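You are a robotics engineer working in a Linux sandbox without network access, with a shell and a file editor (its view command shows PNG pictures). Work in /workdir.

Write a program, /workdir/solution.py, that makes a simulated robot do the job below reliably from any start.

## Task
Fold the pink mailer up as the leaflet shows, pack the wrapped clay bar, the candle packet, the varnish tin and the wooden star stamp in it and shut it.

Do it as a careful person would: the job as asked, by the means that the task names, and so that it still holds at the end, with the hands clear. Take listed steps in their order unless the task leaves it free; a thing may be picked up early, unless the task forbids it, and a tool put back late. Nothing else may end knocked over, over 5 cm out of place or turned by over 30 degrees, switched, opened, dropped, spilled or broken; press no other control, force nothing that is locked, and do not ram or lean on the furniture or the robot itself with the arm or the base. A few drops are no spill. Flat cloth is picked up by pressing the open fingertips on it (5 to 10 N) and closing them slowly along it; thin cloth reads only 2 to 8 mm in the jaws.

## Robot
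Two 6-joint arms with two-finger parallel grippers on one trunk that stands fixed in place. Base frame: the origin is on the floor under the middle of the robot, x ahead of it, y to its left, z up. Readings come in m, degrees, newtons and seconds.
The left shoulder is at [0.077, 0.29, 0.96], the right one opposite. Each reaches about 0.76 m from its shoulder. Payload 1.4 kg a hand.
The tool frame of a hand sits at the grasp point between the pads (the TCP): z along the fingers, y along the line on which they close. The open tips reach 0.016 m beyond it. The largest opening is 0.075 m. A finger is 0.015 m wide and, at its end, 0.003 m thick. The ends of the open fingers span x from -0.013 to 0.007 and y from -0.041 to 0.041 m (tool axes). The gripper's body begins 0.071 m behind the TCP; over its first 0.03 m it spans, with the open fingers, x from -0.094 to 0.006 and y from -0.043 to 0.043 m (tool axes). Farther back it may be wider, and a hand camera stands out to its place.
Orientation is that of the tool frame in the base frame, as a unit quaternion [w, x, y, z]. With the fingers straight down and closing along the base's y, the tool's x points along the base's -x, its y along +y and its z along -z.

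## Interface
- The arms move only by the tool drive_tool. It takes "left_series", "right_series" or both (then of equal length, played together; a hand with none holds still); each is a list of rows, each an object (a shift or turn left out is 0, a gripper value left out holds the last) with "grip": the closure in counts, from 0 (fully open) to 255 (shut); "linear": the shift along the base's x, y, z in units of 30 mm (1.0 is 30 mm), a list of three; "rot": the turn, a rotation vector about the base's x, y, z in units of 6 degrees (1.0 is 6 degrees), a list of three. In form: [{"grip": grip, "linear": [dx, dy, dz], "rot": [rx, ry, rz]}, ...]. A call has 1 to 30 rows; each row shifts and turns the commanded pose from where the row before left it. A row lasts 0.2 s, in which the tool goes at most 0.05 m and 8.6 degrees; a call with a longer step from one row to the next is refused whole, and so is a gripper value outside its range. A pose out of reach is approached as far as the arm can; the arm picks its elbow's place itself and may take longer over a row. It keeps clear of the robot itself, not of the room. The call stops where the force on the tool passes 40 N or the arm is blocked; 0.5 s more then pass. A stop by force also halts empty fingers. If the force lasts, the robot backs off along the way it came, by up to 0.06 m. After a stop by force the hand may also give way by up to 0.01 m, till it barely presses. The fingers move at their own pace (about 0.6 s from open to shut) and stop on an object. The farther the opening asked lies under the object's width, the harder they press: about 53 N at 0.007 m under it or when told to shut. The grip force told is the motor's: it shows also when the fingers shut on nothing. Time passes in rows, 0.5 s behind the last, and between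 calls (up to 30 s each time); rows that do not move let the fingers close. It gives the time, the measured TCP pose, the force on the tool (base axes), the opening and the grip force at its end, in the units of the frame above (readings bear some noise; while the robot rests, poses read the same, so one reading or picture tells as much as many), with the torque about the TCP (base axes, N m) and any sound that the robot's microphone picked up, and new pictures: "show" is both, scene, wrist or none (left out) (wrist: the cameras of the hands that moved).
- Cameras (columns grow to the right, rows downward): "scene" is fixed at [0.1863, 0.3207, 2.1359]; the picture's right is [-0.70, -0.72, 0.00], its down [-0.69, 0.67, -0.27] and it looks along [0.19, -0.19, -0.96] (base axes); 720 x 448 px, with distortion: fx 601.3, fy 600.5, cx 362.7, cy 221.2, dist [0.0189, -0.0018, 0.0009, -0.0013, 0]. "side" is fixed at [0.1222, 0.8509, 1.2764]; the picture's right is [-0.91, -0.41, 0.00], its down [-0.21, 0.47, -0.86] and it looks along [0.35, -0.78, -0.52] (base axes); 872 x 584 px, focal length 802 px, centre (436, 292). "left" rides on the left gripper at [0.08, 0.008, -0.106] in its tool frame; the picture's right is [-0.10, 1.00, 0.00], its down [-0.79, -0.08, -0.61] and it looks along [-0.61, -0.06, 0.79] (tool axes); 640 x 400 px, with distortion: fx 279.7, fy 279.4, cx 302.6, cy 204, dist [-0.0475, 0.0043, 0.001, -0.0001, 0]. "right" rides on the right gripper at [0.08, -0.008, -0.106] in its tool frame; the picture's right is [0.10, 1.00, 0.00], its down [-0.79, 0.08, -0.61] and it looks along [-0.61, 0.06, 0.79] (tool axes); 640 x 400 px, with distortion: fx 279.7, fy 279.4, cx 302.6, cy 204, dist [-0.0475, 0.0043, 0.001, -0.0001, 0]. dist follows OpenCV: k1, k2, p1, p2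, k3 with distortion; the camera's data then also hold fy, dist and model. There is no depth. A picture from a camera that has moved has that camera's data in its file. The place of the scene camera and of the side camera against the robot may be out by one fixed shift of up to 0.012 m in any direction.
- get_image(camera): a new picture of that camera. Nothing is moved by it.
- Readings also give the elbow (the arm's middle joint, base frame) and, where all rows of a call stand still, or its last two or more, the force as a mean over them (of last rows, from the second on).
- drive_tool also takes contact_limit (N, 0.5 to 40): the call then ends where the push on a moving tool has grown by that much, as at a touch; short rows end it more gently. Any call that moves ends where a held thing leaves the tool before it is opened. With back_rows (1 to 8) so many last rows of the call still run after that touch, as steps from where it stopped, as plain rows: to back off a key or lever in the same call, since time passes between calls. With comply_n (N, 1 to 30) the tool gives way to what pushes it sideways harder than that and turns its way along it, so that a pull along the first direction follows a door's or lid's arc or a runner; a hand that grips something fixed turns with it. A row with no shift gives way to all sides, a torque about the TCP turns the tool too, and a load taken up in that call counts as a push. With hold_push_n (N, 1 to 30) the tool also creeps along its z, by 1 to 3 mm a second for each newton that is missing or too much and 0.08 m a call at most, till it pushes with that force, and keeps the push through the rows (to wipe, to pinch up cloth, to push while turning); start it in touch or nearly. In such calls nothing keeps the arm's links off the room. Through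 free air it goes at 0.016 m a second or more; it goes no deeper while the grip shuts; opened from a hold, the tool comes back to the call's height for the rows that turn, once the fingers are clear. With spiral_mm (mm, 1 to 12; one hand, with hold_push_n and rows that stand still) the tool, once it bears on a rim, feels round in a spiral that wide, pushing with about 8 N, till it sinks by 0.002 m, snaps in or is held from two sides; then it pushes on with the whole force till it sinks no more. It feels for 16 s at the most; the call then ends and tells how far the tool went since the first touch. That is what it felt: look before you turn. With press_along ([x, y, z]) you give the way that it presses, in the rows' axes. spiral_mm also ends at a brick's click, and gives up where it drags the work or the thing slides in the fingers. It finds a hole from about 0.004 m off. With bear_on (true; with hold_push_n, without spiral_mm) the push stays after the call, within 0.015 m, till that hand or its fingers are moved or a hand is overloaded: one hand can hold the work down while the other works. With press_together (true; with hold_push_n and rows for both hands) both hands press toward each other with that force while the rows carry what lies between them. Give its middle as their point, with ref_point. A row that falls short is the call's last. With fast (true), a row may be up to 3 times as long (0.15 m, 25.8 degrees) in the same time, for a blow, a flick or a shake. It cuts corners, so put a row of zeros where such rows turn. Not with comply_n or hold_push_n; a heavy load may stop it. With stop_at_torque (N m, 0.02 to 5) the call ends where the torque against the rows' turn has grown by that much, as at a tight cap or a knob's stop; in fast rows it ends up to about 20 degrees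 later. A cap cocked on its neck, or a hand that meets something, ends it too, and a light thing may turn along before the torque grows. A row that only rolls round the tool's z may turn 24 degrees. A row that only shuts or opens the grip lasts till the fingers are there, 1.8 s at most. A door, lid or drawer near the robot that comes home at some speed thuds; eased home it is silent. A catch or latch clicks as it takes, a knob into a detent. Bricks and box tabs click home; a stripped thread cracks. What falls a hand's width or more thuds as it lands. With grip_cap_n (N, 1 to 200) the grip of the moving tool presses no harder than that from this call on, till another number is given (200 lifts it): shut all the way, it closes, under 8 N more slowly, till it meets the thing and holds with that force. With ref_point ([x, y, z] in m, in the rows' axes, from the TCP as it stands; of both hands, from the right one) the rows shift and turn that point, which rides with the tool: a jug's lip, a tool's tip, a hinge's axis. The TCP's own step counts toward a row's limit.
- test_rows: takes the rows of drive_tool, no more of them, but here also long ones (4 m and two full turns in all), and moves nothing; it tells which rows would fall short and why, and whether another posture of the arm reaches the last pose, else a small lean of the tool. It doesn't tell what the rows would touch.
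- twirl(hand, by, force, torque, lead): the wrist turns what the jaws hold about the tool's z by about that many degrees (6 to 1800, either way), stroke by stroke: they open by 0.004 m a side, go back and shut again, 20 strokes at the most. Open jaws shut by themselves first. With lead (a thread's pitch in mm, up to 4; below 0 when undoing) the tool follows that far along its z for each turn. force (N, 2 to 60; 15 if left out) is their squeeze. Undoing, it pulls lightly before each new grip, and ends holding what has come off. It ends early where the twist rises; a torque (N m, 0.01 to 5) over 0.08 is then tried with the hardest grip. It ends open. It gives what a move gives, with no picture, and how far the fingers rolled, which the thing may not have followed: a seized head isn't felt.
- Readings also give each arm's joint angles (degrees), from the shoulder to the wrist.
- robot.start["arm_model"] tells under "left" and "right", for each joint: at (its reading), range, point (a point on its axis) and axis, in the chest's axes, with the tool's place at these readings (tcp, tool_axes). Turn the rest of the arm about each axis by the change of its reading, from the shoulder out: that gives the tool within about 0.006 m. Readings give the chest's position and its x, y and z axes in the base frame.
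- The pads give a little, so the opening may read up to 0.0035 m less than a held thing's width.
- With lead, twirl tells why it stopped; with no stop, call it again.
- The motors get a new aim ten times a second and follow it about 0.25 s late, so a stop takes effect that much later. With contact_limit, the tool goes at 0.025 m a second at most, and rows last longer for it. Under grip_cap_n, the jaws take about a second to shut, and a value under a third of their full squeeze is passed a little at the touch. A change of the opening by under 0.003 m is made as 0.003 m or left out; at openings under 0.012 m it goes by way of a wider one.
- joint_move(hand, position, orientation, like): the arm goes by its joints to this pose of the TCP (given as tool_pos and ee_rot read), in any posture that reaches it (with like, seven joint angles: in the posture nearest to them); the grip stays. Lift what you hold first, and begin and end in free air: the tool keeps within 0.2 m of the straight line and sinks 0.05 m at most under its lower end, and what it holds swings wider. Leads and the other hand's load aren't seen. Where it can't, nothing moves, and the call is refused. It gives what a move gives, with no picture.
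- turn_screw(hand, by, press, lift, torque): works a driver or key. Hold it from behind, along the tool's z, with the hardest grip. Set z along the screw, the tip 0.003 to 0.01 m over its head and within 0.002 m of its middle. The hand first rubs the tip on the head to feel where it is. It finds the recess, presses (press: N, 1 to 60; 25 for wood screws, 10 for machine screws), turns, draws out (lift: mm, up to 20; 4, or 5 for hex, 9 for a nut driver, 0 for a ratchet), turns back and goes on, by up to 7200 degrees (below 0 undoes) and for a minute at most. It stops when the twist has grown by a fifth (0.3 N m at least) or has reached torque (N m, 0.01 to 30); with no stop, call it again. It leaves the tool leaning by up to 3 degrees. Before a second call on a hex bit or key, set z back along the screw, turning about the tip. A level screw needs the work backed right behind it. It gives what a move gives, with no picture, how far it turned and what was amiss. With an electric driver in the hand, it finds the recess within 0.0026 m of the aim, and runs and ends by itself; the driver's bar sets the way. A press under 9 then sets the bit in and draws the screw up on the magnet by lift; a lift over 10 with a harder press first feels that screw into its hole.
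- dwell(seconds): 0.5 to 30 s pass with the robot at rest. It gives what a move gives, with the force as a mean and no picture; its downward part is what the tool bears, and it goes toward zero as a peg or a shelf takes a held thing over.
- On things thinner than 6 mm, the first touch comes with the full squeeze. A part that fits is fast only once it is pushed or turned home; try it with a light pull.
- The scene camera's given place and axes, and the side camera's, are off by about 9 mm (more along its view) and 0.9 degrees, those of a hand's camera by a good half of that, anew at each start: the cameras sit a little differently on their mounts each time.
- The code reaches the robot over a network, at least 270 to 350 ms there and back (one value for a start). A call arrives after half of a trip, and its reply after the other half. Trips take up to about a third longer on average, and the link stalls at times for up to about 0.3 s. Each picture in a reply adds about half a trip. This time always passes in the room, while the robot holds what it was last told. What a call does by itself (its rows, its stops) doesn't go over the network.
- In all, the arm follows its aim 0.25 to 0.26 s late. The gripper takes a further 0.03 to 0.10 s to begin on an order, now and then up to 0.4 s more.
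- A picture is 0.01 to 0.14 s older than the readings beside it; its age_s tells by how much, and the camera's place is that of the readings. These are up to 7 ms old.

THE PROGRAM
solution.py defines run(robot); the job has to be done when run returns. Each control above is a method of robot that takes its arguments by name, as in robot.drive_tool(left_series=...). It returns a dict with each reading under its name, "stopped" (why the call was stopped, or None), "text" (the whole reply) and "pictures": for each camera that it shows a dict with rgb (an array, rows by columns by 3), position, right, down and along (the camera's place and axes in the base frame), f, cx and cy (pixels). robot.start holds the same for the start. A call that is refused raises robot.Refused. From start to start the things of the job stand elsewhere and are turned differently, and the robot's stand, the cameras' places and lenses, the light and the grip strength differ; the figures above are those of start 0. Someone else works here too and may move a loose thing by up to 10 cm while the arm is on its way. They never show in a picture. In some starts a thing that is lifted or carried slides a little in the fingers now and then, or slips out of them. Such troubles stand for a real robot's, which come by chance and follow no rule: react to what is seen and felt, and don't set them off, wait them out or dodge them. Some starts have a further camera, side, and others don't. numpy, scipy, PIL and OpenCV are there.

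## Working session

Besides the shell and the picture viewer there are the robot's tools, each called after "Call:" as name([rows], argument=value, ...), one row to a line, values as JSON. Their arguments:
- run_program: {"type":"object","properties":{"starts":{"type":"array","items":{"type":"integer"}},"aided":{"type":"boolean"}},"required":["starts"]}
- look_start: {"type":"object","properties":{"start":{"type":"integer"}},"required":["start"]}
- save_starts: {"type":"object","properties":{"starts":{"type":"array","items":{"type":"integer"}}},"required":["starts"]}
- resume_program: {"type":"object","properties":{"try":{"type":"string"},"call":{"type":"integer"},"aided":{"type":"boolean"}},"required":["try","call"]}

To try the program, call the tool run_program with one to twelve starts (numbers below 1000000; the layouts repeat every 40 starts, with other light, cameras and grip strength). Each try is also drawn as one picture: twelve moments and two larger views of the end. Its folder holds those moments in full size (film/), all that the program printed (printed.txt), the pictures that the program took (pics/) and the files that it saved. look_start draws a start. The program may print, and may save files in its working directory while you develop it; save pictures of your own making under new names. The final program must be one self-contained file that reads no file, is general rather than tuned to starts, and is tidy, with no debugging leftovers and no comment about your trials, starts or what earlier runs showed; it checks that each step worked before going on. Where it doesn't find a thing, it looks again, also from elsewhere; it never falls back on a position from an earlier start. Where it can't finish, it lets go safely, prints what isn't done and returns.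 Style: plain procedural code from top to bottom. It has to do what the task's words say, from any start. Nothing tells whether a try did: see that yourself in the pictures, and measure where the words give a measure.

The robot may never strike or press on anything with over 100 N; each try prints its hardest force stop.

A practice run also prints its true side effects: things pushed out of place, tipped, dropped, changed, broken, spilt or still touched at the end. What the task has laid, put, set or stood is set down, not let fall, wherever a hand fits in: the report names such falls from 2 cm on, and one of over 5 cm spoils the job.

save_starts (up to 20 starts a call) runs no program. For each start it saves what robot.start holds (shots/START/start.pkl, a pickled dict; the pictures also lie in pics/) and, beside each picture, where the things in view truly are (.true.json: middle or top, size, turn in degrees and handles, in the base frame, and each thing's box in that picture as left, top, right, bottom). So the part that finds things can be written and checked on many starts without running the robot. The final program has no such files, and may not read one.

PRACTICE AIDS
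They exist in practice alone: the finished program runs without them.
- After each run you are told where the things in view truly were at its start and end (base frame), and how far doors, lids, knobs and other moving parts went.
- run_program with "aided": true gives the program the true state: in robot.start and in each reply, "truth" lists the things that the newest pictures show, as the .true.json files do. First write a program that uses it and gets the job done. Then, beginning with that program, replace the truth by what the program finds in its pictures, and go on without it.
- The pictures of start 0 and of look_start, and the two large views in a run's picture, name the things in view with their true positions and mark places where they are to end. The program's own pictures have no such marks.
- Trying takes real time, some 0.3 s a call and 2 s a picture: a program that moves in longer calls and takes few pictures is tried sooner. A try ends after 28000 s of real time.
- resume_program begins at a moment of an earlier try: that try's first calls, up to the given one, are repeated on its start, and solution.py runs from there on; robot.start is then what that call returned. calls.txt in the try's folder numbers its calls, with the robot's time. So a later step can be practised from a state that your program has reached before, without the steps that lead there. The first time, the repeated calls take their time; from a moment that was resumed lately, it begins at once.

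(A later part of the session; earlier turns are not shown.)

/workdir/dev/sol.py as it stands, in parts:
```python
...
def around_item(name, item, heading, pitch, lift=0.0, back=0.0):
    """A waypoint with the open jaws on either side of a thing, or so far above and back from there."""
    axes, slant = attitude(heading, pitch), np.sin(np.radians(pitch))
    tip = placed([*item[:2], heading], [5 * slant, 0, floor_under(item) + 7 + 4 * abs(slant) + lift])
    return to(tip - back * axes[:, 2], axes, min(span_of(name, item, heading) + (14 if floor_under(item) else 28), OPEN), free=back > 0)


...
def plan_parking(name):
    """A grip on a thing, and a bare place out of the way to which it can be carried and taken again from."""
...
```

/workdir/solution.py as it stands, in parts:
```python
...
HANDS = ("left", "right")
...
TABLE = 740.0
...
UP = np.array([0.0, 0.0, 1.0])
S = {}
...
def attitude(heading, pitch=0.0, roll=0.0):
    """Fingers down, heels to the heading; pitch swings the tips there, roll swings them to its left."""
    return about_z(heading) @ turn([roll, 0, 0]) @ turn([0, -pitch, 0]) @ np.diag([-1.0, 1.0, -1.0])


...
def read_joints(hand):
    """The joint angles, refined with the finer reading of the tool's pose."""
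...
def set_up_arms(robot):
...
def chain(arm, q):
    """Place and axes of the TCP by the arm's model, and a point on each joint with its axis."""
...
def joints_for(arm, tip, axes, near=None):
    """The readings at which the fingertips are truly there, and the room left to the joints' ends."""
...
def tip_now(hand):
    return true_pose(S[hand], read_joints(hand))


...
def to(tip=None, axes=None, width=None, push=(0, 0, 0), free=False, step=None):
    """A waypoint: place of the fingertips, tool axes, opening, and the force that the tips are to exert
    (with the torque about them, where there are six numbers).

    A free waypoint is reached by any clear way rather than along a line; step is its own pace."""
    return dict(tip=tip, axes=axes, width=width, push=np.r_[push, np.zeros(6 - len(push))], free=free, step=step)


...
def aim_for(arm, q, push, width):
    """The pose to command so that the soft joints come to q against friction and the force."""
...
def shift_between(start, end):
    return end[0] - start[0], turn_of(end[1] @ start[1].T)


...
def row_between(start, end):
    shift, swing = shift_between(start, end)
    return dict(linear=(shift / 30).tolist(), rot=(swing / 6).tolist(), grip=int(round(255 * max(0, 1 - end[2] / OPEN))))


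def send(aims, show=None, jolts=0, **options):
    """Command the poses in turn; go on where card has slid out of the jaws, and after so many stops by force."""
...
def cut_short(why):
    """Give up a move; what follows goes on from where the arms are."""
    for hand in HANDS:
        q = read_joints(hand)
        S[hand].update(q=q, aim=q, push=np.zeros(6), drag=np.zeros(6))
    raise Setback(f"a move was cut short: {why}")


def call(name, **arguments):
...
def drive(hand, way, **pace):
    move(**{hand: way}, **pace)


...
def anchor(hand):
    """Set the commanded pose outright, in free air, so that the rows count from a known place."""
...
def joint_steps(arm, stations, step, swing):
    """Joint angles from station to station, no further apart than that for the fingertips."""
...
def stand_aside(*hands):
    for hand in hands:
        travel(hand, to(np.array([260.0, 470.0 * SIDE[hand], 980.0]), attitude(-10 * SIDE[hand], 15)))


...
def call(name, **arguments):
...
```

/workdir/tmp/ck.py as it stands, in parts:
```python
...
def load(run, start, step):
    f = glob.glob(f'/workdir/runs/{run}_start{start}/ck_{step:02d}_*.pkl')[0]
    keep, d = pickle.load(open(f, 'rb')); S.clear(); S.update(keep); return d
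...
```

```bash
cd /workdir; cat dev/build.py; cat dev/tidy.py; python3 dev/tidy.py; cat >> solution.py <<'E'


def run(robot):
    np.set_printoptions(precision=1, suppress=True, linewidth=200)
    set_up_arms(robot)
    for hand, spot in (("right", (430, -200)), ("left", (330, 420))):
        anchor(hand)
        for pitch in (50, 25):
            axes = attitude(0 if hand == 'right' else 20, pitch)
            tip = np.array([spot[0] + 2 * pitch, spot[1], TABLE])
            try:
                drive(hand, to(tip + 120 * UP, axes, 0, free=True))
                drive(hand, to(tip + 10 * UP), rest=1)
                for f in np.arange(4, 40, 1.5):
                    place, ax, _ = aim_for(S[hand], joints_for(S[hand], tip, axes, S[hand]['q'])[0], np.r_[-f * UP, 0, 0, 0], 0)
                    row = row_between(S[hand]['sent'], (place, ax, 0))
                    r = call('drive_tool', **{hand + '_series': [row, dict(grip=255)]})
                    S[hand]['sent'] = (place, ax)
                    m = chain(S[hand], read_joints(hand))[:2]
                    d, a = shift_between(m, (place, ax))
                    print(hand, pitch, f, 'd', d, round(np.linalg.norm(d), 1), 'a', round(np.linalg.norm(a), 1), 'q', S[hand]['aim'] - read_joints(hand), 'F', r[hand + '_ft_force'], r['stopped'])
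                    if r['stopped']:
                        for h in HANDS: S[h]['sent'] = chain(S[h], read_joints(h))[:2]
                        cut_short('x')
            except Setback as e:
                print(e)
            drive(hand, to(tip + 120 * UP, axes), rest=1)
            anchor(hand)
E
```

```text
import sys,glob
src=''.join(open(f).read() for f in sorted(glob.glob('/workdir/src/*.py')))
open('/workdir/dev/sol.py','w').write(src)
if len(sys.argv)>1:
    src+=open('/workdir/dev/hooks.py').read()+open(sys.argv[1]).read()
open('/workdir/solution.py','w').write(src)
import glob, re, ast
src = ''.join(open(f).read() for f in sorted(glob.glob('/workdir/src/*.py')))
out = [l for l in src.split('\n') if not re.match(r"\s*(\w+ = )?(rep|note)\(", l)]
text = '\n'.join(out)
ast.parse(text)
assert not re.search(r"\b(rep|note)\(", text)
open('/workdir/solution.py', 'w').write(text)
print(len(out), 'lines')
2256 lines
```

Call:
run_program(starts=[249])

```text
start 249: the program ran to its end; ended at 86 s after 60 calls; force stops 2, the hardest at 42 N; side effects: none; picture: runs/102_start249/film.png
truly, at the start (base frame, m): pink mailer middle [0.398, -0.099, 0.741], turned -6.0 degrees; wrapped clay bar middle [0.494, 0.312, 0.749], turned 29.0 degrees; pink mailer inside top [0.399, -0.095, 0.743], turned -6.0 degrees; candle packet middle [0.519, 0.442, 0.749], turned 27.0 degrees; varnish tin middle [0.36, -0.276, 0.749], turned -77.0 degrees; wooden star stamp middle [0.628, -0.272, 0.749], turned -130.0 degrees; pink mailer tuck flap middle [0.424, 0.151, 0.741], turned to -0.0 degrees (shut 90.0, open 0.0); pink mailer left lid wing middle [0.312, 0.082, 0.741], turned to 0.0 degrees (shut 90.0, open 0.0); pink mailer lid middle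 [0.415, 0.071, 0.741], turned to -0.0 degrees (shut 90.0, open 0.0); pink mailer left back ear middle [0.293, -0.003, 0.741], turned to 0.0 degrees (shut 90.0, open 0.0); pink mailer back wall middle [0.407, -0.013, 0.741], turned to -0.0 degrees (shut 90.0, open 0.0); pink mailer right lid wing middle [0.519, 0.061, 0.741], turned to 0.0 degrees (shut 90.0, open 0.0); pink mailer right back ear middle [0.521, -0.026, 0.741], turned to 0.0 degrees (shut 90.0, open 0.0); pink mailer left outer wall middle [0.276, -0.087, 0.741], turned to -0.0 degrees (shut 90.0, open 0.0); pink mailer left wall top middle [0.243, -0.083, 0.741], turned to -0.0 degrees (shut 90.0, open 0.0); pink mailer left inner wall middle [0.211, -0.08, 0.741], turned to -0.0 degrees (shut 90.0, open 0.0)
truly, at the end (base frame, m): pink mailer middle [0.398, -0.099, 0.742], turned -6.0 degrees; wrapped clay bar middle [0.494, 0.312, 0.749], turned 29.0 degrees; pink mailer inside top [0.399, -0.095, 0.743], turned -6.0 degrees; candle packet middle [0.519, 0.442, 0.749], turned 27.0 degrees; varnish tin middle [0.36, -0.276, 0.749], turned -77.0 degrees; wooden star stamp middle [0.628, -0.272, 0.749], turned -130.0 degrees; pink mailer right front ear middle [0.504, -0.195, 0.742], turned to 0.2 degrees (shut 90.0, open 0.0); pink mailer front wall middle [0.389, -0.184, 0.742], turned to 0.0 degrees (shut 90.0, open 0.0); pink mailer right outer wall middle [0.52, -0.111, 0.742], turned to 0.0 degrees (shut 90.0, open 0.0); pink mailer right wall top middle [0.553, -0.115, 0.742], turned to -0.0 degrees (shut 90.0, open 0.0); pink mailer right inner wall middle [0.585, -0.118, 0.742], turned to -0.0 degrees (shut 90.0, open 0.0); pink mailer right back ear middle [0.521, -0.026, 0.742], turned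 to 0.0 degrees (shut 90.0, open 0.0); pink mailer back wall middle [0.407, -0.013, 0.742], turned to -0.0 degrees (shut 90.0, open 0.0); pink mailer left front ear middle [0.275, -0.172, 0.742], turned to 0.0 degrees (shut 90.0, open 0.0); pink mailer left outer wall middle [0.276, -0.087, 0.742], turned to 0.0 degrees (shut 90.0, open 0.0); pink mailer left wall top middle [0.243, -0.083, 0.742], turned to 0.0 degrees (shut 90.0, open 0.0)
truly, parts that move: pink mailer tuck flap turns from 90 (shut) to 0 (open) degrees: -0 at the start, -0 to -0 on the way, 0 at the end; pink mailer left lid wing turns from 90 (shut) to 0 (open) degrees: 0 at the start, 0 to 0 on the way, -0 at the end; pink mailer lid turns from 90 (shut) to 0 (open) degrees: -0 at the start, -0 to -0 on the way, 0 at the end; pink mailer left back ear turns from 90 (shut) to 0 (open) degrees: 0 at the start, 0 to 0 on the way, 0 at the end; pink mailer back wall turns from 90 (shut) to 0 (open) degrees: -0 at the start, -0.1 to -0 on the way, -0 at the end; pink mailer right lid wing turns from 90 (shut) to 0 (open) degrees: 0 at the start, 0 to 0 on the way, 0 at the end; pink mailer right back ear turns from 90 (shut) to 0 (open) degrees: 0 at the start, 0 to 0 on the way, 0 at the end; pink mailer left outer wall turns from 90 (shut) to 0 (open) degrees: -0 at the start, -0 to 0.1 on the way, 0 at the end
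4.4  9.  -1.5  0.4] F [-4.4, -0.2, 30.4] None
right 25 29.5 d [-112.9  -24.9  -62.7] 131.5 a 23.2 q [-0.1  8.8  4.6  9.7 -1.5  0.5] F [-4.6, -0.6, 31.6] None
right 25 31.0 d [-119.6  -26.5  -64.5] 138.5 a 24.5 q [-0.1  9.3  4.9 10.2 -1.6  0.5] F [-3.8, 0.1, 32.0] None
right 25 32.5 d [-125.9  -28.   -66.5] 145.2 a 25.8 q [-0.1  9.8  5.2 10.8 -1.7  0.4] F [-3.1, -1.9, 33.9] None
right 25 34.0 d [-142.3  -32.6  -71.6] 162.6 a 29.1 q [-0.1 10.3  6.  12.8 -1.6  0.2] F [0.2, 0.5, 6.0] stopped in row 2 (right hand): the arm was blocked (hand on something outside); the commanded pose is now the measured one
a move was cut short: x
left 50 4.0 d [-12.5  -0.4 -25. ] 27.9 a 4.4 q [-0.3  4.3 -1.   1.   0.4 -0.6] F [-17.3, -5.9, 27.6] None
left 50 5.5 d [-19.9  -3.9 -31.1] 37.1 a 6.4 q [-0.1  4.7 -0.9  2.6  0.5 -0.5] F [-16.8, -6.1, 28.1] None
left 50 7.0 d [-28.1  -6.4 -36.7] 46.7 a 8.6 q [-0.2  4.9 -0.7  4.4  0.3 -0.5] F [-18.3, -5.4, 31.1] None
left 50 8.5 d [-36.5  -9.3 -42.4] 56.7 a 10.9 q [-0.1  5.1 -0.7  6.4  0.3 -0.5] F [-16.3, -6.3, 30.5] None
left 50 10.0 d [-44.2 -11.8 -46.9] 65.5 a 12.7 q [-0.1  5.4 -0.5  7.9  0.2 -0.6] F [-16.6, -5.9, 31.9] None
left 50 11.5 d [-52.5 -13.8 -50.6] 74.2 a 14.5 q [-0.2  5.6 -0.2  9.1  0.2 -0.5] F [-15.7, -4.8, 31.0] None
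left 50 13.0 d [-60.4 -16.9 -54.4] 83.1 a 16.3 q [-0.2  5.9  0.  10.3  0.1 -0.6] F [-14.9, -4.9, 30.9] None
left 50 14.5 d [-69.1 -20.1 -58.3] 92.6 a 18.3 q [-0.1  6.1  0.2 11.9  0.2 -0.5] F [-14.8, -5.2, 32.1] None
left 50 16.0 d [-78.4 -22.7 -62.4] 102.8 a 20.3 q [-0.1  6.5  0.5 13.3  0.1 -0.5] F [-13.8, -4.5, 32.8] None
left 50 17.5 d [-88.  -25.7 -66.2] 113.1 a 22.4 q [-0.2  6.9  0.8 14.8  0.  -0.6] F [-13.7, -3.8, 35.0] None
left 50 19.0 d [-97.6 -28.1 -69.7] 123.2 a 24.5 q [-0.3  7.3  1.  16.2  0.1 -0.6] F [-13.8, -4.9, 34.9] None
left 50 20.5 d [-106.7  -32.4  -72.8] 133.2 a 26.5 q [-0.1  7.7  1.3 17.5  0.1 -0.6] F [-13.6, -4.7, 36.0] None
left 50 22.0 d [-122.5  -36.5  -83.9] 152.9 a 30.4 q [-0.1  9.1  1.5 19.8  0.2 -0.5] F [-4.1, -1.2, 7.3] stopped in row 2 (left hand): the force on the tool passed its limit at 42 N (the readings are from after the stop); the commanded pose is now the measured one
a move was cut short: x
left 25 4.0 d [-14.3  -4.8 -17.3] 23.0 a 2.8 q [-0.3  2.6  1.3 -1.2 -0.5 -0.5] F [-1.2, -0.5, 5.3] stopped in row 2 (left hand): the force on the tool passed its limit at 40 N (the readings are from after the stop); the commanded pose is now the measured one
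a move was cut short: x
```

```bash
cd /workdir; cut -c1-200 runs/102_start249/printed.txt | head -32
```

```text
right 50 4.0 d [-10.7  -3.7 -11.8] 16.4 a 2.5 q [-0.2  0.9  0.6  1.  -0.1  0.6] F [-0.7, 0.2, 3.3] None
right 50 5.5 d [-19.4  -5.3 -19.9] 28.3 a 4.5 q [-0.1  1.5  0.8  2.3 -0.2  0.4] F [0.0, 0.3, 3.7] None
right 50 7.0 d [-28.6  -7.2 -27.5] 40.4 a 6.7 q [-0.   1.9  1.2  3.6 -0.3  0.5] F [0.8, 0.0, 5.0] None
right 50 8.5 d [-37.9 -10.2 -35. ] 52.6 a 8.8 q [-0.1  2.4  1.5  5.  -0.4  0.5] F [-0.7, 0.3, 5.4] None
right 50 10.0 d [-47.3 -11.7 -41.9] 64.3 a 11.0 q [-0.   3.   1.7  6.4 -0.5  0.5] F [-0.2, 0.3, 7.6] None
right 50 11.5 d [-57.6 -14.6 -48.6] 76.8 a 13.5 q [-0.1  3.4  1.8  8.4 -0.7  0.4] F [0.4, 0.1, 9.4] None
right 50 13.0 d [-70.8 -17.7 -55.3] 91.6 a 16.6 q [-0.1  3.5  2.3 10.8 -1.   0.3] F [0.2, -0.1, 1.1] stopped in row 2 (right hand): the arm was blocked (hand on something outside); the commanded pose 
a move was cut short: x
right 25 4.0 d [-10.1  -2.7 -12.3] 16.2 a 2.0 q [-0.3  1.2  1.1 -0.5 -0.5  0.4] F [-1.6, -0.4, 4.7] None
right 25 5.5 d [-16.1  -3.9 -16.7] 23.5 a 3.1 q [-0.2  1.7  1.3  0.1 -0.5  0.4] F [-0.6, -0.2, 5.8] None
right 25 7.0 d [-22.3  -5.2 -21.1] 31.1 a 4.5 q [-0.2  2.2  1.6  0.7 -0.7  0.5] F [-2.1, -1.0, 8.4] None
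right 25 8.5 d [-28.9  -6.7 -26. ] 39.5 a 5.9 q [-0.2  2.7  1.8  1.4 -0.6  0.4] F [-1.0, -0.7, 11.0] None
right 25 10.0 d [-34.6  -8.2 -29.7] 46.3 a 7.2 q [-0.3  3.2  1.9  2.  -0.8  0.5] F [-0.8, -0.2, 12.1] None
right 25 11.5 d [-40.9  -9.4 -33.6] 53.7 a 8.4 q [-0.2  3.6  2.2  2.5 -0.7  0.5] F [-1.5, -1.7, 13.4] None
right 25 13.0 d [-47.3 -11.  -37.2] 61.2 a 9.8 q [-0.2  4.1  2.5  3.2 -0.9  0.4] F [-2.0, -0.3, 14.8] None
right 25 14.5 d [-53.6 -12.3 -40.8] 68.5 a 11.1 q [-0.2  4.6  2.7  3.7 -0.9  0.4] F [-2.2, 0.6, 17.0] None
right 25 16.0 d [-59.9 -13.6 -44.1] 75.6 a 12.6 q [-0.2  5.1  2.7  4.8 -1.   0.4] F [-1.8, -0.4, 20.9] None
right 25 17.5 d [-66.3 -15.1 -47.4] 82.8 a 13.9 q [-0.2  5.6  3.   5.3 -1.   0.4] F [-3.2, -0.3, 20.7] None
right 25 19.0 d [-72.2 -16.7 -50.3] 89.6 a 15.1 q [-0.2  6.1  3.2  5.8 -1.1  0.4] F [-2.6, -1.1, 21.5] None
right 25 20.5 d [-78.3 -17.4 -53.3] 96.3 a 16.3 q [-0.1  6.5  3.5  6.2 -1.1  0.4] F [-1.6, -1.0, 23.1] None
right 25 22.0 d [-82.8 -18.6 -54.9] 101.0 a 17.3 q [-0.2  7.   3.4  6.9 -1.2  0.5] F [-3.3, -0.7, 25.9] None
right 25 23.5 d [-87.5 -19.4 -54.9] 105.1 a 18.1 q [-0.1  7.1  3.6  7.4 -1.3  0.4] F [-3.4, -0.4, 26.6] None
right 25 25.0 d [-93.2 -20.6 -56.4] 110.9 a 19.3 q [-0.1  7.5  3.8  8.  -1.4  0.4] F [-3.0, -1.5, 27.1] None
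right 25 26.5 d [-99.7 -22.  -58.7] 117.8 a 20.6 q [-0.1  7.9  4.1  8.5 -1.4  0.4] F [-3.2, -0.3, 28.2] None
right 25 28.0 d [-106.3  -23.5  -60.8] 124.7 a 21.8 q [-0.1  8.4  4.4  9.  -1.5  0.4] F [-4.4, -0.2, 30.4] None
right 25 29.5 d [-112.9  -24.9  -62.7] 131.5 a 23.2 q [-0.1  8.8  4.6  9.7 -1.5  0.5] F [-4.6, -0.6, 31.6] None
right 25 31.0 d [-119.6  -26.5  -64.5] 138.5 a 24.5 q [-0.1  9.3  4.9 10.2 -1.6  0.5] F [-3.8, 0.1, 32.0] None
right 25 32.5 d [-125.9  -28.   -66.5] 145.2 a 25.8 q [-0.1  9.8  5.2 10.8 -1.7  0.4] F [-3.1, -1.9, 33.9] None
right 25 34.0 d [-142.3  -32.6  -71.6] 162.6 a 29.1 q [-0.1 10.3  6.  12.8 -1.6  0.2] F [0.2, 0.5, 6.0] stopped in row 2 (right hand): the arm was blocked (hand on something outside); the commanded po
a move was cut short: x
left 50 4.0 d [-12.5  -0.4 -25. ] 27.9 a 4.4 q [-0.3  4.3 -1.   1.   0.4 -0.6] F [-17.3, -5.9, 27.6] None
left 50 5.5 d [-19.9  -3.9 -31.1] 37.1 a 6.4 q [-0.1  4.7 -0.9  2.6  0.5 -0.5] F [-16.8, -6.1, 28.1] None
```

```bash
cd /workdir; export OMP_NUM_THREADS=1 OPENBLAS_NUM_THREADS=1; cat > tmp/d2.py <<'E'
import sys; sys.path.insert(0,'/workdir/tmp')
from ck import *
load('101',249,4)
print(S['items'], S['right']['cal'], S['right']['q'], S['right']['aim'])
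name='star stamp'
hand, heading, pitch, goal = plan_parking(name)
print(hand, heading, pitch, goal)
for it in (S['items'][name], np.array([651.6,-253.9,-36.8])):
  for off in ((35,45),(22,0),(0,0)):
    w = around_item(name, it, heading, pitch, *off)
    print(w['tip'], joints_for(S[hand], w['tip'], w['axes']))
E
python3 tmp/d2.py; sed -n 100,135p runs/101_start249/calls.txt | tr '\n' ';'; ls runs/101_start249/pics | sed -n 20,50p | tr '\n' ' '; cat src/f_run.py
```

```text
{'clay bar': array([412.7, 382.4,  58.3]), 'candle packet': array([522.1, 456.7,  28.3]), 'varnish tin': array([ 394.2, -378.6,  -30.1]), 'star stamp': array([ 646.6, -257. ,  -42.2])} [ 0.9 -1.3  0.  -6.6 -0.8  1.4 -0.7 -0.3  0.4 -8.5 -2.6  0.1 -0.2  0.  -0.2  3.2  2.6 -6.7] [-16.7  18.2 116.1  38.8  75.7 -46.3] [-16.9  17.1 115.2  39.5  75.  -46.8]
right 47.75777176598315 35 [ 510.  -360.    37.4]
[ 631.1 -273.9  821.2] (array([ -3.7,  62. ,  47.7,  52.3,  64. , -45.6]), np.float64(35.6679744797418))
[ 648.5 -254.8  771.3] (array([ -1.6,  71.2,  41.2,  48.7,  64.8, -43.4]), np.float64(35.217086697225476))
[ 648.5 -254.8  749.3] (array([ -1.5,  72.9,  42.8,  45.4,  64.9, -43.4]), np.float64(36.79234217338166))
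[ 636.2 -270.9  821.2] (array([ -3.3,  63.9,  44.1,  53.9,  64.1, -45.2]), np.float64(34.079233412320875))
[ 653.5 -251.8  771.3] (array([ -1.2,  73.6,  36.4,  51. ,  65. , -43.1]), np.float64(30.356136083440198))
[ 653.5 -251.8  749.3] (array([ -1.2,  75.2,  38.2,  47.5,  65. , -43. ]), np.float64(32.21406351196964))
100 185.1 s drive_tool;101 187.5 s drive_tool;102 187.8 s get_image;103 189.5 s dwell;104 189.9 s get_image;105 192.8 s drive_tool;106 193.9 s drive_tool;107 195.2 s drive_tool;108 196.4 s drive_tool;109 198.6 s drive_tool;110 201.2 s drive_tool;111 201.5 s get_image;112 203.8 s drive_tool;113 205.1 s drive_tool;114 206.7 s drive_tool;115 210.3 s drive_tool;116 211.6 s drive_tool;117 215.1 s drive_tool;118 216.2 s joint_move;119 217.3 s joint_move;120 220.9 s drive_tool;121 222.0 s drive_tool;122 223.2 s drive_tool;123 223.7 s get_image;124 227.8 s drive_tool;125 228.2 s get_image;126 232.0 s drive_tool;127 233.2 s drive_tool;128 234.4 s drive_tool;129 235.6 s drive_tool;130 236.9 s drive_tool;131 239.3 s drive_tool;132 241.4 s drive_tool;133 242.7 s drive_tool;134 245.2 s drive_tool;135 248.9 s drive_tool;015_left.png 016_left.json 016_left.png 019_left.json 019_left.png 020_left.json 020_left.png 021_left.json 021_left.png 024_left.json 024_left.png 025_left.json 025_left.png 028_left.json 028_left.png 029_left.json 029_left.png 030_left.json 030_left.png 031_left.json 031_left.png 034_left.json 034_left.png 035_left.json 035_left.png 038_left.json 038_left.png 039_left.json 039_left.png 040_scene.json 040_scene.png 

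# ---------------------------------------------------------------- the job

TRIES = 5


def get_ready():
    for hand in HANDS:
        anchor(hand)
    stand_aside(*HANDS)
    find_blank()
    views = survey()
    insist(any(find_leaflet(view, S["box"]) for view in views), "the leaflet is not in sight")
    for hand in HANDS:
        views += islice(overviews(hand, np.array([300.0, 430.0 * SIDE[hand], TABLE]), DOWN_VIEWS), 1)
        stand_aside(hand)
    for name in ITEMS:
        look_for(name, views)
    find_table(views, S["box"])
    plan_room()


def in_the_way(name):
    return S["out of the way"][tuple(cells(S["items"][name])[::-1])] < 36 or not any(grips(name, S["items"][name], True))


def clear_away(name):
    look_for(name)
    if in_the_way(name):
        park(name)
        insist(not in_the_way(name), "the " + name + " is still in the way")


def lay_blank():
    stand_aside(*HANDS)
    inspect(other(S["first"]))
    for _ in range(7):
        if np.abs(change_to(S["sideways"]) / [12, 25, 6]).max() < 1:
            stand_aside(*HANDS)
            survey()
            return
        slide_blank(S["sideways"])
        inspect(other(S["first"]))
    raise Setback("the blank does not slide into place")


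def pack(name):
    look_for(name)
    if not is_packed(name):
        if not any(grips(name, S["items"][name], True)):
            park(name)
        hand = plan_packing(name)[0]
        stand_aside(other(hand))
        inspect(hand, "lid", seek=False)
        put_in(name)
        stand_aside(hand)
        look_for(name)
        note('packed', name)
        insist(is_packed(name), "the " + name + " does not lie clear of the walls")


def check_contents():
    for name in ITEMS:
        pack(name)


def persist(creases, step, *arguments):
    """Do a step; after a setback let go, look at the mailer and the creases that the step bends, and try anew."""
    for attempt in range(1, TRIES + 1):
        try:
            if attempt > 1:
                stand_aside(*HANDS)
                for hand in HANDS:
                    anchor(hand)
                if S["scene"]:
                    inspect("left", *creases)
                    stand_aside("left")
            return step(*arguments)
        except Setback as trouble:
            print("Setback:", trouble)
            note('setback', trouble)
            back_off()
            if attempt == TRIES:
                raise


def steps():
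    """What each step is for, the creases that it bends, and the step itself."""
    yield "find the mailer and the things", [], get_ready
    for name in ITEMS:
        yield "move the " + name + " out of the way", [], clear_away, name
    yield "lay the blank in reach", [], lay_blank
    yield "raise the front and back walls", ["back", "lid", "front"], raise_long_walls
    sides = other(S.get("first", "left")), S.get("first", "left")
    for side in sides:
        yield "fold the " + side + " ears in", ["back", *ears_of(side)], fold_ears, side
        yield "bend the " + side + " flap up", ["back", side + " wall"], bend_side, side
    for side, walls in zip(sides, (["back", "front"], [])):
        yield "roll and lock the " + side + " wall", walls + side_parts(side), lock_side, side
    for name in ITEMS:
        yield "pack the " + name, [], pack, name
    yield "see that all four things are in", [], check_contents
    yield "fold the lid's flaps", ["lid", "tuck", "left wing", "right wing"], fold_lid_flaps
    yield "shut the lid", ["lid", "tuck"], shut_lid


def run(robot):
    set_up_arms(robot)
    to_do, outcome = steps(), "The mailer is folded, packed and shut."
    for what, *step in to_do:
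        try:
            persist(*step)
        except Setback:
            outcome = "Not done: " + "; ".join([what] + [later[0] for later in to_do])
    for hand in HANDS:
        with suppress(Setback):
            stand_aside(hand)
    print(outcome)
```

```bash
cd /workdir; python3 dev/tidy.py; cat >> solution.py <<'E'


def run(robot):
    np.set_printoptions(precision=1, suppress=True, linewidth=200)
    set_up_arms(robot)
    hand = 'right'
    for h in HANDS: anchor(h)
    stand_aside(*HANDS)
    def go(q, extra=0):
        rows = joint_steps(S[hand], [S[hand]['q'], np.array(q, float)], 45, 8) + [np.array(q, float)] * 2
        aims = [aim_for(S[hand], x, np.zeros(6), 60) for x in rows]
        try:
            send({hand: aims}); stop = None
        except Setback as e:
            stop = str(e)
        m = chain(S[hand], read_joints(hand))[:2]
        d, a = shift_between(m, aims[-1][:2])
        print(q, 'z', round(tip_now(hand)[0][2] - TABLE), 'd', d, 'a', round(np.linalg.norm(a), 1), 'dq', np.array(q) - read_joints(hand), 'F', S['reply'][hand + '_ft_force'], stop)
    for q in ([-10, 40, 70, 40, 70, -43], [-5, 55, 50, 52, 64, -45], [-3, 62, 40, 54, 64, -45], [-1.2, 66, 36.4, 51, 65, -43], [-1.2, 68, 38, 47, 65, -43], [-1.2, 66, 30, 51, 65, -43], [-1.2, 66, 20, 51, 65, -43], [-3, 55, 44, 54, 64, -45],
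              [18.8, 30.6, 116., -23., 52.2, -74.1], [20.6, 47., 126.6, -72.4, 57.6, -86.8], [20.6, 47., 126.6, -78, 57.6, -86.8], [20.6, 47., 126.6, -83, 57.6, -86.8], [22.6, 23.8, 134.6, -45.3, 57.9, -78.2], [27.4, 22.6, 148.9, -64.8, 63.6, -81.4], [27.4, 22.6, 155, -64.8, 63.6, -81.4]):
        go(q)
E
```

```text
2256 lines
```

Call:
run_program(starts=[249])

```text
start 249: the program ran to its end; ended at 36 s after 19 calls; force stops 0; side effects: none; picture: runs/103_start249/film.png
truly, at the start (base frame, m): pink mailer middle [0.398, -0.099, 0.741], turned -6.0 degrees; wrapped clay bar middle [0.494, 0.312, 0.749], turned 29.0 degrees; pink mailer inside top [0.399, -0.095, 0.743], turned -6.0 degrees; candle packet middle [0.519, 0.442, 0.749], turned 27.0 degrees; varnish tin middle [0.36, -0.276, 0.749], turned -77.0 degrees; wooden star stamp middle [0.628, -0.272, 0.749], turned -130.0 degrees; pink mailer tuck flap middle [0.424, 0.151, 0.741], turned to -0.0 degrees (shut 90.0, open 0.0); pink mailer left lid wing middle [0.312, 0.082, 0.741], turned to 0.0 degrees (shut 90.0, open 0.0); pink mailer lid middle [0.415, 0.071, 0.741], turned to -0.0 degrees (shut 90.0, open 0.0); pink mailer left back ear middle [0.293, -0.003, 0.741], turned to 0.0 degrees (shut 90.0, open 0.0); pink mailer back wall middle [0.407, -0.013, 0.741], turned to -0.0 degrees (shut 90.0, open 0.0); pink mailer right lid wing middle [0.519, 0.061, 0.741], turned to 0.0 degrees (shut 90.0, open 0.0); pink mailer right back ear middle [0.521, -0.026, 0.741], turned to 0.0 degrees (shut 90.0, open 0.0); pink mailer left outer wall middle [0.276, -0.087, 0.741], turned to -0.0 degrees (shut 90.0, open 0.0); pink mailer left wall top middle [0.243, -0.083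, 0.741], turned to -0.0 degrees (shut 90.0, open 0.0); pink mailer left inner wall middle [0.211, -0.08, 0.741], turned to -0.0 degrees (shut 90.0, open 0.0)
truly, at the end (base frame, m): pink mailer middle [0.398, -0.099, 0.741], turned -6.0 degrees; wrapped clay bar middle [0.494, 0.312, 0.749], turned 29.0 degrees; pink mailer inside top [0.399, -0.095, 0.743], turned -6.0 degrees; candle packet middle [0.519, 0.442, 0.749], turned 27.0 degrees; varnish tin middle [0.36, -0.276, 0.749], turned -77.0 degrees; wooden star stamp middle [0.628, -0.272, 0.749], turned -130.0 degrees; pink mailer back wall middle [0.407, -0.013, 0.741], turned to -0.0 degrees (shut 90.0, open 0.0); pink mailer front wall middle [0.39, -0.184, 0.741], turned to 0.0 degrees (shut 90.0, open 0.0); pink mailer left outer wall middle [0.276, -0.087, 0.741], turned to -0.0 degrees (shut 90.0, open 0.0); pink mailer right outer wall middle [0.521, -0.111, 0.741], turned to -0.0 degrees (shut 90.0, open 0.0); pink mailer left back ear middle [0.293, -0.003, 0.741], turned to 0.0 degrees (shut 90.0, open 0.0); pink mailer right back ear middle [0.521, -0.026, 0.741], turned to 0.0 degrees (shut 90.0, open 0.0); pink mailer lid middle [0.415, 0.071, 0.741], turned to -0.0 degrees (shut 90.0, open 0.0); pink mailer left front ear middle [0.276, -0.172, 0.741], turned to -0.0 degrees (shut 90.0, open 0.0); pink mailer left wall top middle [0.243, -0.083, 0.741], turned to -0.0 degrees (shut 90.0, open 0.0); pink mailer right front ear middle [0.504, -0.195, 0.741], turned to -0.0 degrees (shut 90.0, open 0.0)
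truly, parts that move: pink mailer tuck flap turns from 90 (shut) to 0 (open) degrees: -0 at the start, -0 to -0 on the way, -0 at the end; pink mailer left lid wing turns from 90 (shut) to 0 (open) degrees: 0 at the start, 0 to 0 on the way, 0 at the end; pink mailer lid turns from 90 (shut) to 0 (open) degrees: -0 at the start, -0 to -0 on the way, -0 at the end; pink mailer left back ear turns from 90 (shut) to 0 (open) degrees: 0 at the start, 0 to 0 on the way, 0 at the end; pink mailer back wall turns from 90 (shut) to 0 (open) degrees: -0 at the start, -0 to -0 on the way, -0 at the end; pink mailer right lid wing turns from 90 (shut) to 0 (open) degrees: 0 at the start, 0 to 0 on the way, 0 at the end; pink mailer right back ear turns from 90 (shut) to 0 (open) degrees: 0 at the start, 0 to 0 on the way, 0 at the end; pink mailer left outer wall turns from 90 (shut) to 0 (open) degrees: -0 at the start, -0 to -0 on the way, -0 at the end
[-10, 40, 70, 40, 70, -43] z 142 d [ 6.7  0.2 -0.5] a 1.4 dq [-0.4 -0.6  0.2 -0.4 -0.1  0. ] F [-2.7, 1.0, 0.2] None
[-5, 55, 50, 52, 64, -45] z 121 d [ -9.3   0.3 -18.3] a 2.9 dq [-0.5 -0.2  2.2 -0.2 -0.2 -0.3] F [0.0, 0.4, 0.1] None
[-3, 62, 40, 54, 64, -45] z 98 d [-2.6  1.  -9.6] a 1.2 dq [-0.3 -0.8  2.  -1.4  0.  -0.2] F [2.7, 0.2, 0.7] None
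[-1.2, 66, 36.4, 51, 65, -43] z 91 d [ -2.8  -1.4 -17.6] a 1.9 dq [-0.2  0.1  1.5  0.3  0.  -0. ] F [0.8, -0.7, 0.5] None
[-1.2, 68, 38, 47, 65, -43] z 51 d [ -2.3  -1.4 -11.6] a 1.2 dq [-0.2 -0.8  0.4 -0.2 -0.  -0.1] F [1.5, -0.7, 0.9] None
[-1.2, 66, 30, 51, 65, -43] z 113 d [ 3.2 -0.8 22.7] a 2.7 dq [-0.2 -2.8  4.8 -3.5 -0.1 -0.1] F [3.1, -0.2, -0.5] None
[-1.2, 66, 20, 51, 65, -43] z 214 d [ -6.2  -0.7 -13.6] a 2.8 dq [-0.2  0.2  4.6 -1.1 -0.2 -0.1] F [0.4, -0.3, -0.2] None
[-3, 55, 44, 54, 64, -45] z 149 d [-0.5 -1.5 -0.9] a 1.0 dq [-0.1  2.3 -2.8  0.8 -0.1 -0.1] F [-4.6, 0.0, -0.7] None
[18.8, 30.6, 116.0, -23.0, 52.2, -74.1] z 98 d [15.3 10.3 31.6] a 5.4 dq [ 0.   0.  -3.6  0.4 -0.2 -0.3] F [-2.3, 0.0, 0.1] a move was cut short: stopped in row 12 (right hand): the arm was blocked; the commanded pose is now the measured one
[20.6, 47.0, 126.6, -72.4, 57.6, -86.8] z 98 d [-6.6 -0.8 -9.3] a 0.8 dq [ 0.2 -0.1  0.3 -1.   0.1 -0.2] F [-0.3, 0.0, 1.1] None
[20.6, 47.0, 126.6, -78, 57.6, -86.8] z 119 d [-6.1 -0.6 -6.6] a 0.8 dq [ 0.2 -0.4  0.3 -1.2  0.1 -0.1] F [-0.9, 0.1, 1.2] None
[20.6, 47.0, 126.6, -83, 57.6, -86.8] z 134 d [-5.9 -0.2 -0. ] a 1.9 dq [ 0.2 -0.4  0.4 -2.8  0.  -0. ] F [0.1, -1.1, 1.0] None
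[22.6, 23.8, 134.6, -45.3, 57.9, -78.2] z 148 d [-10.9  -2.7  -7.4] a 2.4 dq [0.2 0.  1.  0.4 0.2 0.2] F [1.9, 0.5, -0.5] None
[27.4, 22.6, 148.9, -64.8, 63.6, -81.4] z 148 d [-7.7 -1.8  2.8] a 1.1 dq [ 0.5  0.3  1.3 -1.   0.5  0.3] F [1.3, 0.0, -0.9] None
[27.4, 22.6, 155, -64.8, 63.6, -81.4] z 117 d [-6.8 -1.7  0.4] a 0.6 dq [ 0.5  0.6  0.8 -0.4  0.5  0.6] F [1.6, -0.6, -0.5] None
```

```bash
cd /workdir; grep -n "show\b\|show=" src/*.py | grep -v "^src/a_core" ; grep -n -A14 "^def glance\|^def look(\|^def stand_aside\|^def overviews" src/*.py | cut -d- -f3- | cut -c1-170
```

```text
src/a_shape.py:177:def travel(hand, way, show=None):
src/a_shape.py:184:    rows = joint_steps(arm, [arm["q"], *vias, goal], 45, 8) + [goal] * (2 if show else 1)
src/a_shape.py:185:    send({hand: [aim_for(arm, q, np.zeros(6), width) for q in rows]}, show)
src/c_survey.py:96:        drive(hand, to(), show="wrist")
src/b_see.py:54:def look(name):
    return view_of(name, call("get_image", camera=name)["pictures"][name])


def project(view, points, pose=None):
    place, axes = pose or view["pose"]
    c = (np.asarray(points, float) - place) @ axes
    depth = np.maximum(c[..., 2], 1.0)
    x, y = c[..., 0] / depth, c[..., 1] / depth
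    k1, k2, p1, p2 = view["lens"][:4]
    r = np.minimum(x * x + y * y, 4.0)
    k = 1 + k1 * r + k2 * r * r
    return np.stack([x * k + 2 * p1 * x * y + p2 * (r + 2 * x * x),
                     y * k + p1 * (r + 2 * y * y) + 2 * p2 * x * y], -1) * view["focus"] + view["centre"]


src/c_survey.py:72:def stand_aside(*hands):
    for hand in hands:
        travel(hand, to(np.array([260.0, 470.0 * SIDE[hand], 980.0]), attitude(-10 * SIDE[hand], 15)))


def viewpoint(hand, target, heading, pitch, roll, distance):
    """A waypoint from which the hand's camera sees the target, or None."""
    arm, around = S[hand], surroundings(hand)
    axes = attitude(bearing(target - arm["point"][0]) + heading * SIDE[hand], pitch, roll * SIDE[hand])
    tip = target - distance * axes @ arm["mount"][1][:, 2] - axes @ (arm["mount"][0] - TIP)
    tip[2] = max(tip[2], TABLE + 55)
    tip[0] += max(0, 260 - (tip + axes @ (arm["mount"][0] - TIP))[0])
    for inward in (0, 40, 80):
        way = to(tip + inward * unit(np.r_[arm["point"][0][:2] - tip[:2], 0]), axes, OPEN, free=True)
        if is_free(hand, way, around, 20):

src/c_survey.py:91:def glance(hand, way):
    """Move a hand and take its camera's picture there."""
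    drive(hand, way, rest=1)
    for _ in range(4):
        before = read_joints(hand)
        drive(hand, to(), show="wrist")
        if np.abs(read_joints(hand) - before).max() < 0.12:
            break
    learn_friction(hand)
    return view_of(hand, S["reply"]["pictures"][hand]) if hand in S["reply"]["pictures"] else look(hand)


src/c_survey.py:103:def overviews(hand, target, stances=OVERVIEWS):
    """Pictures of a place from a hand's camera, one after the other, each from elsewhere."""
    for stance in stances:
        way = viewpoint(hand, target, *stance)
        if way is not None:
            yield glance(hand, way)


def blank_in(view):
    """The flat blank's pose by one picture alone, or None."""
    seen = fit_mailer([view], search_mailer(view, {}, np.array([400.0, 0.0, 0.0]), range(-180, 180, 5)), {}, (30, 20, 12, 8, 5))
    return seen and seen[0]


def find_blank():
```

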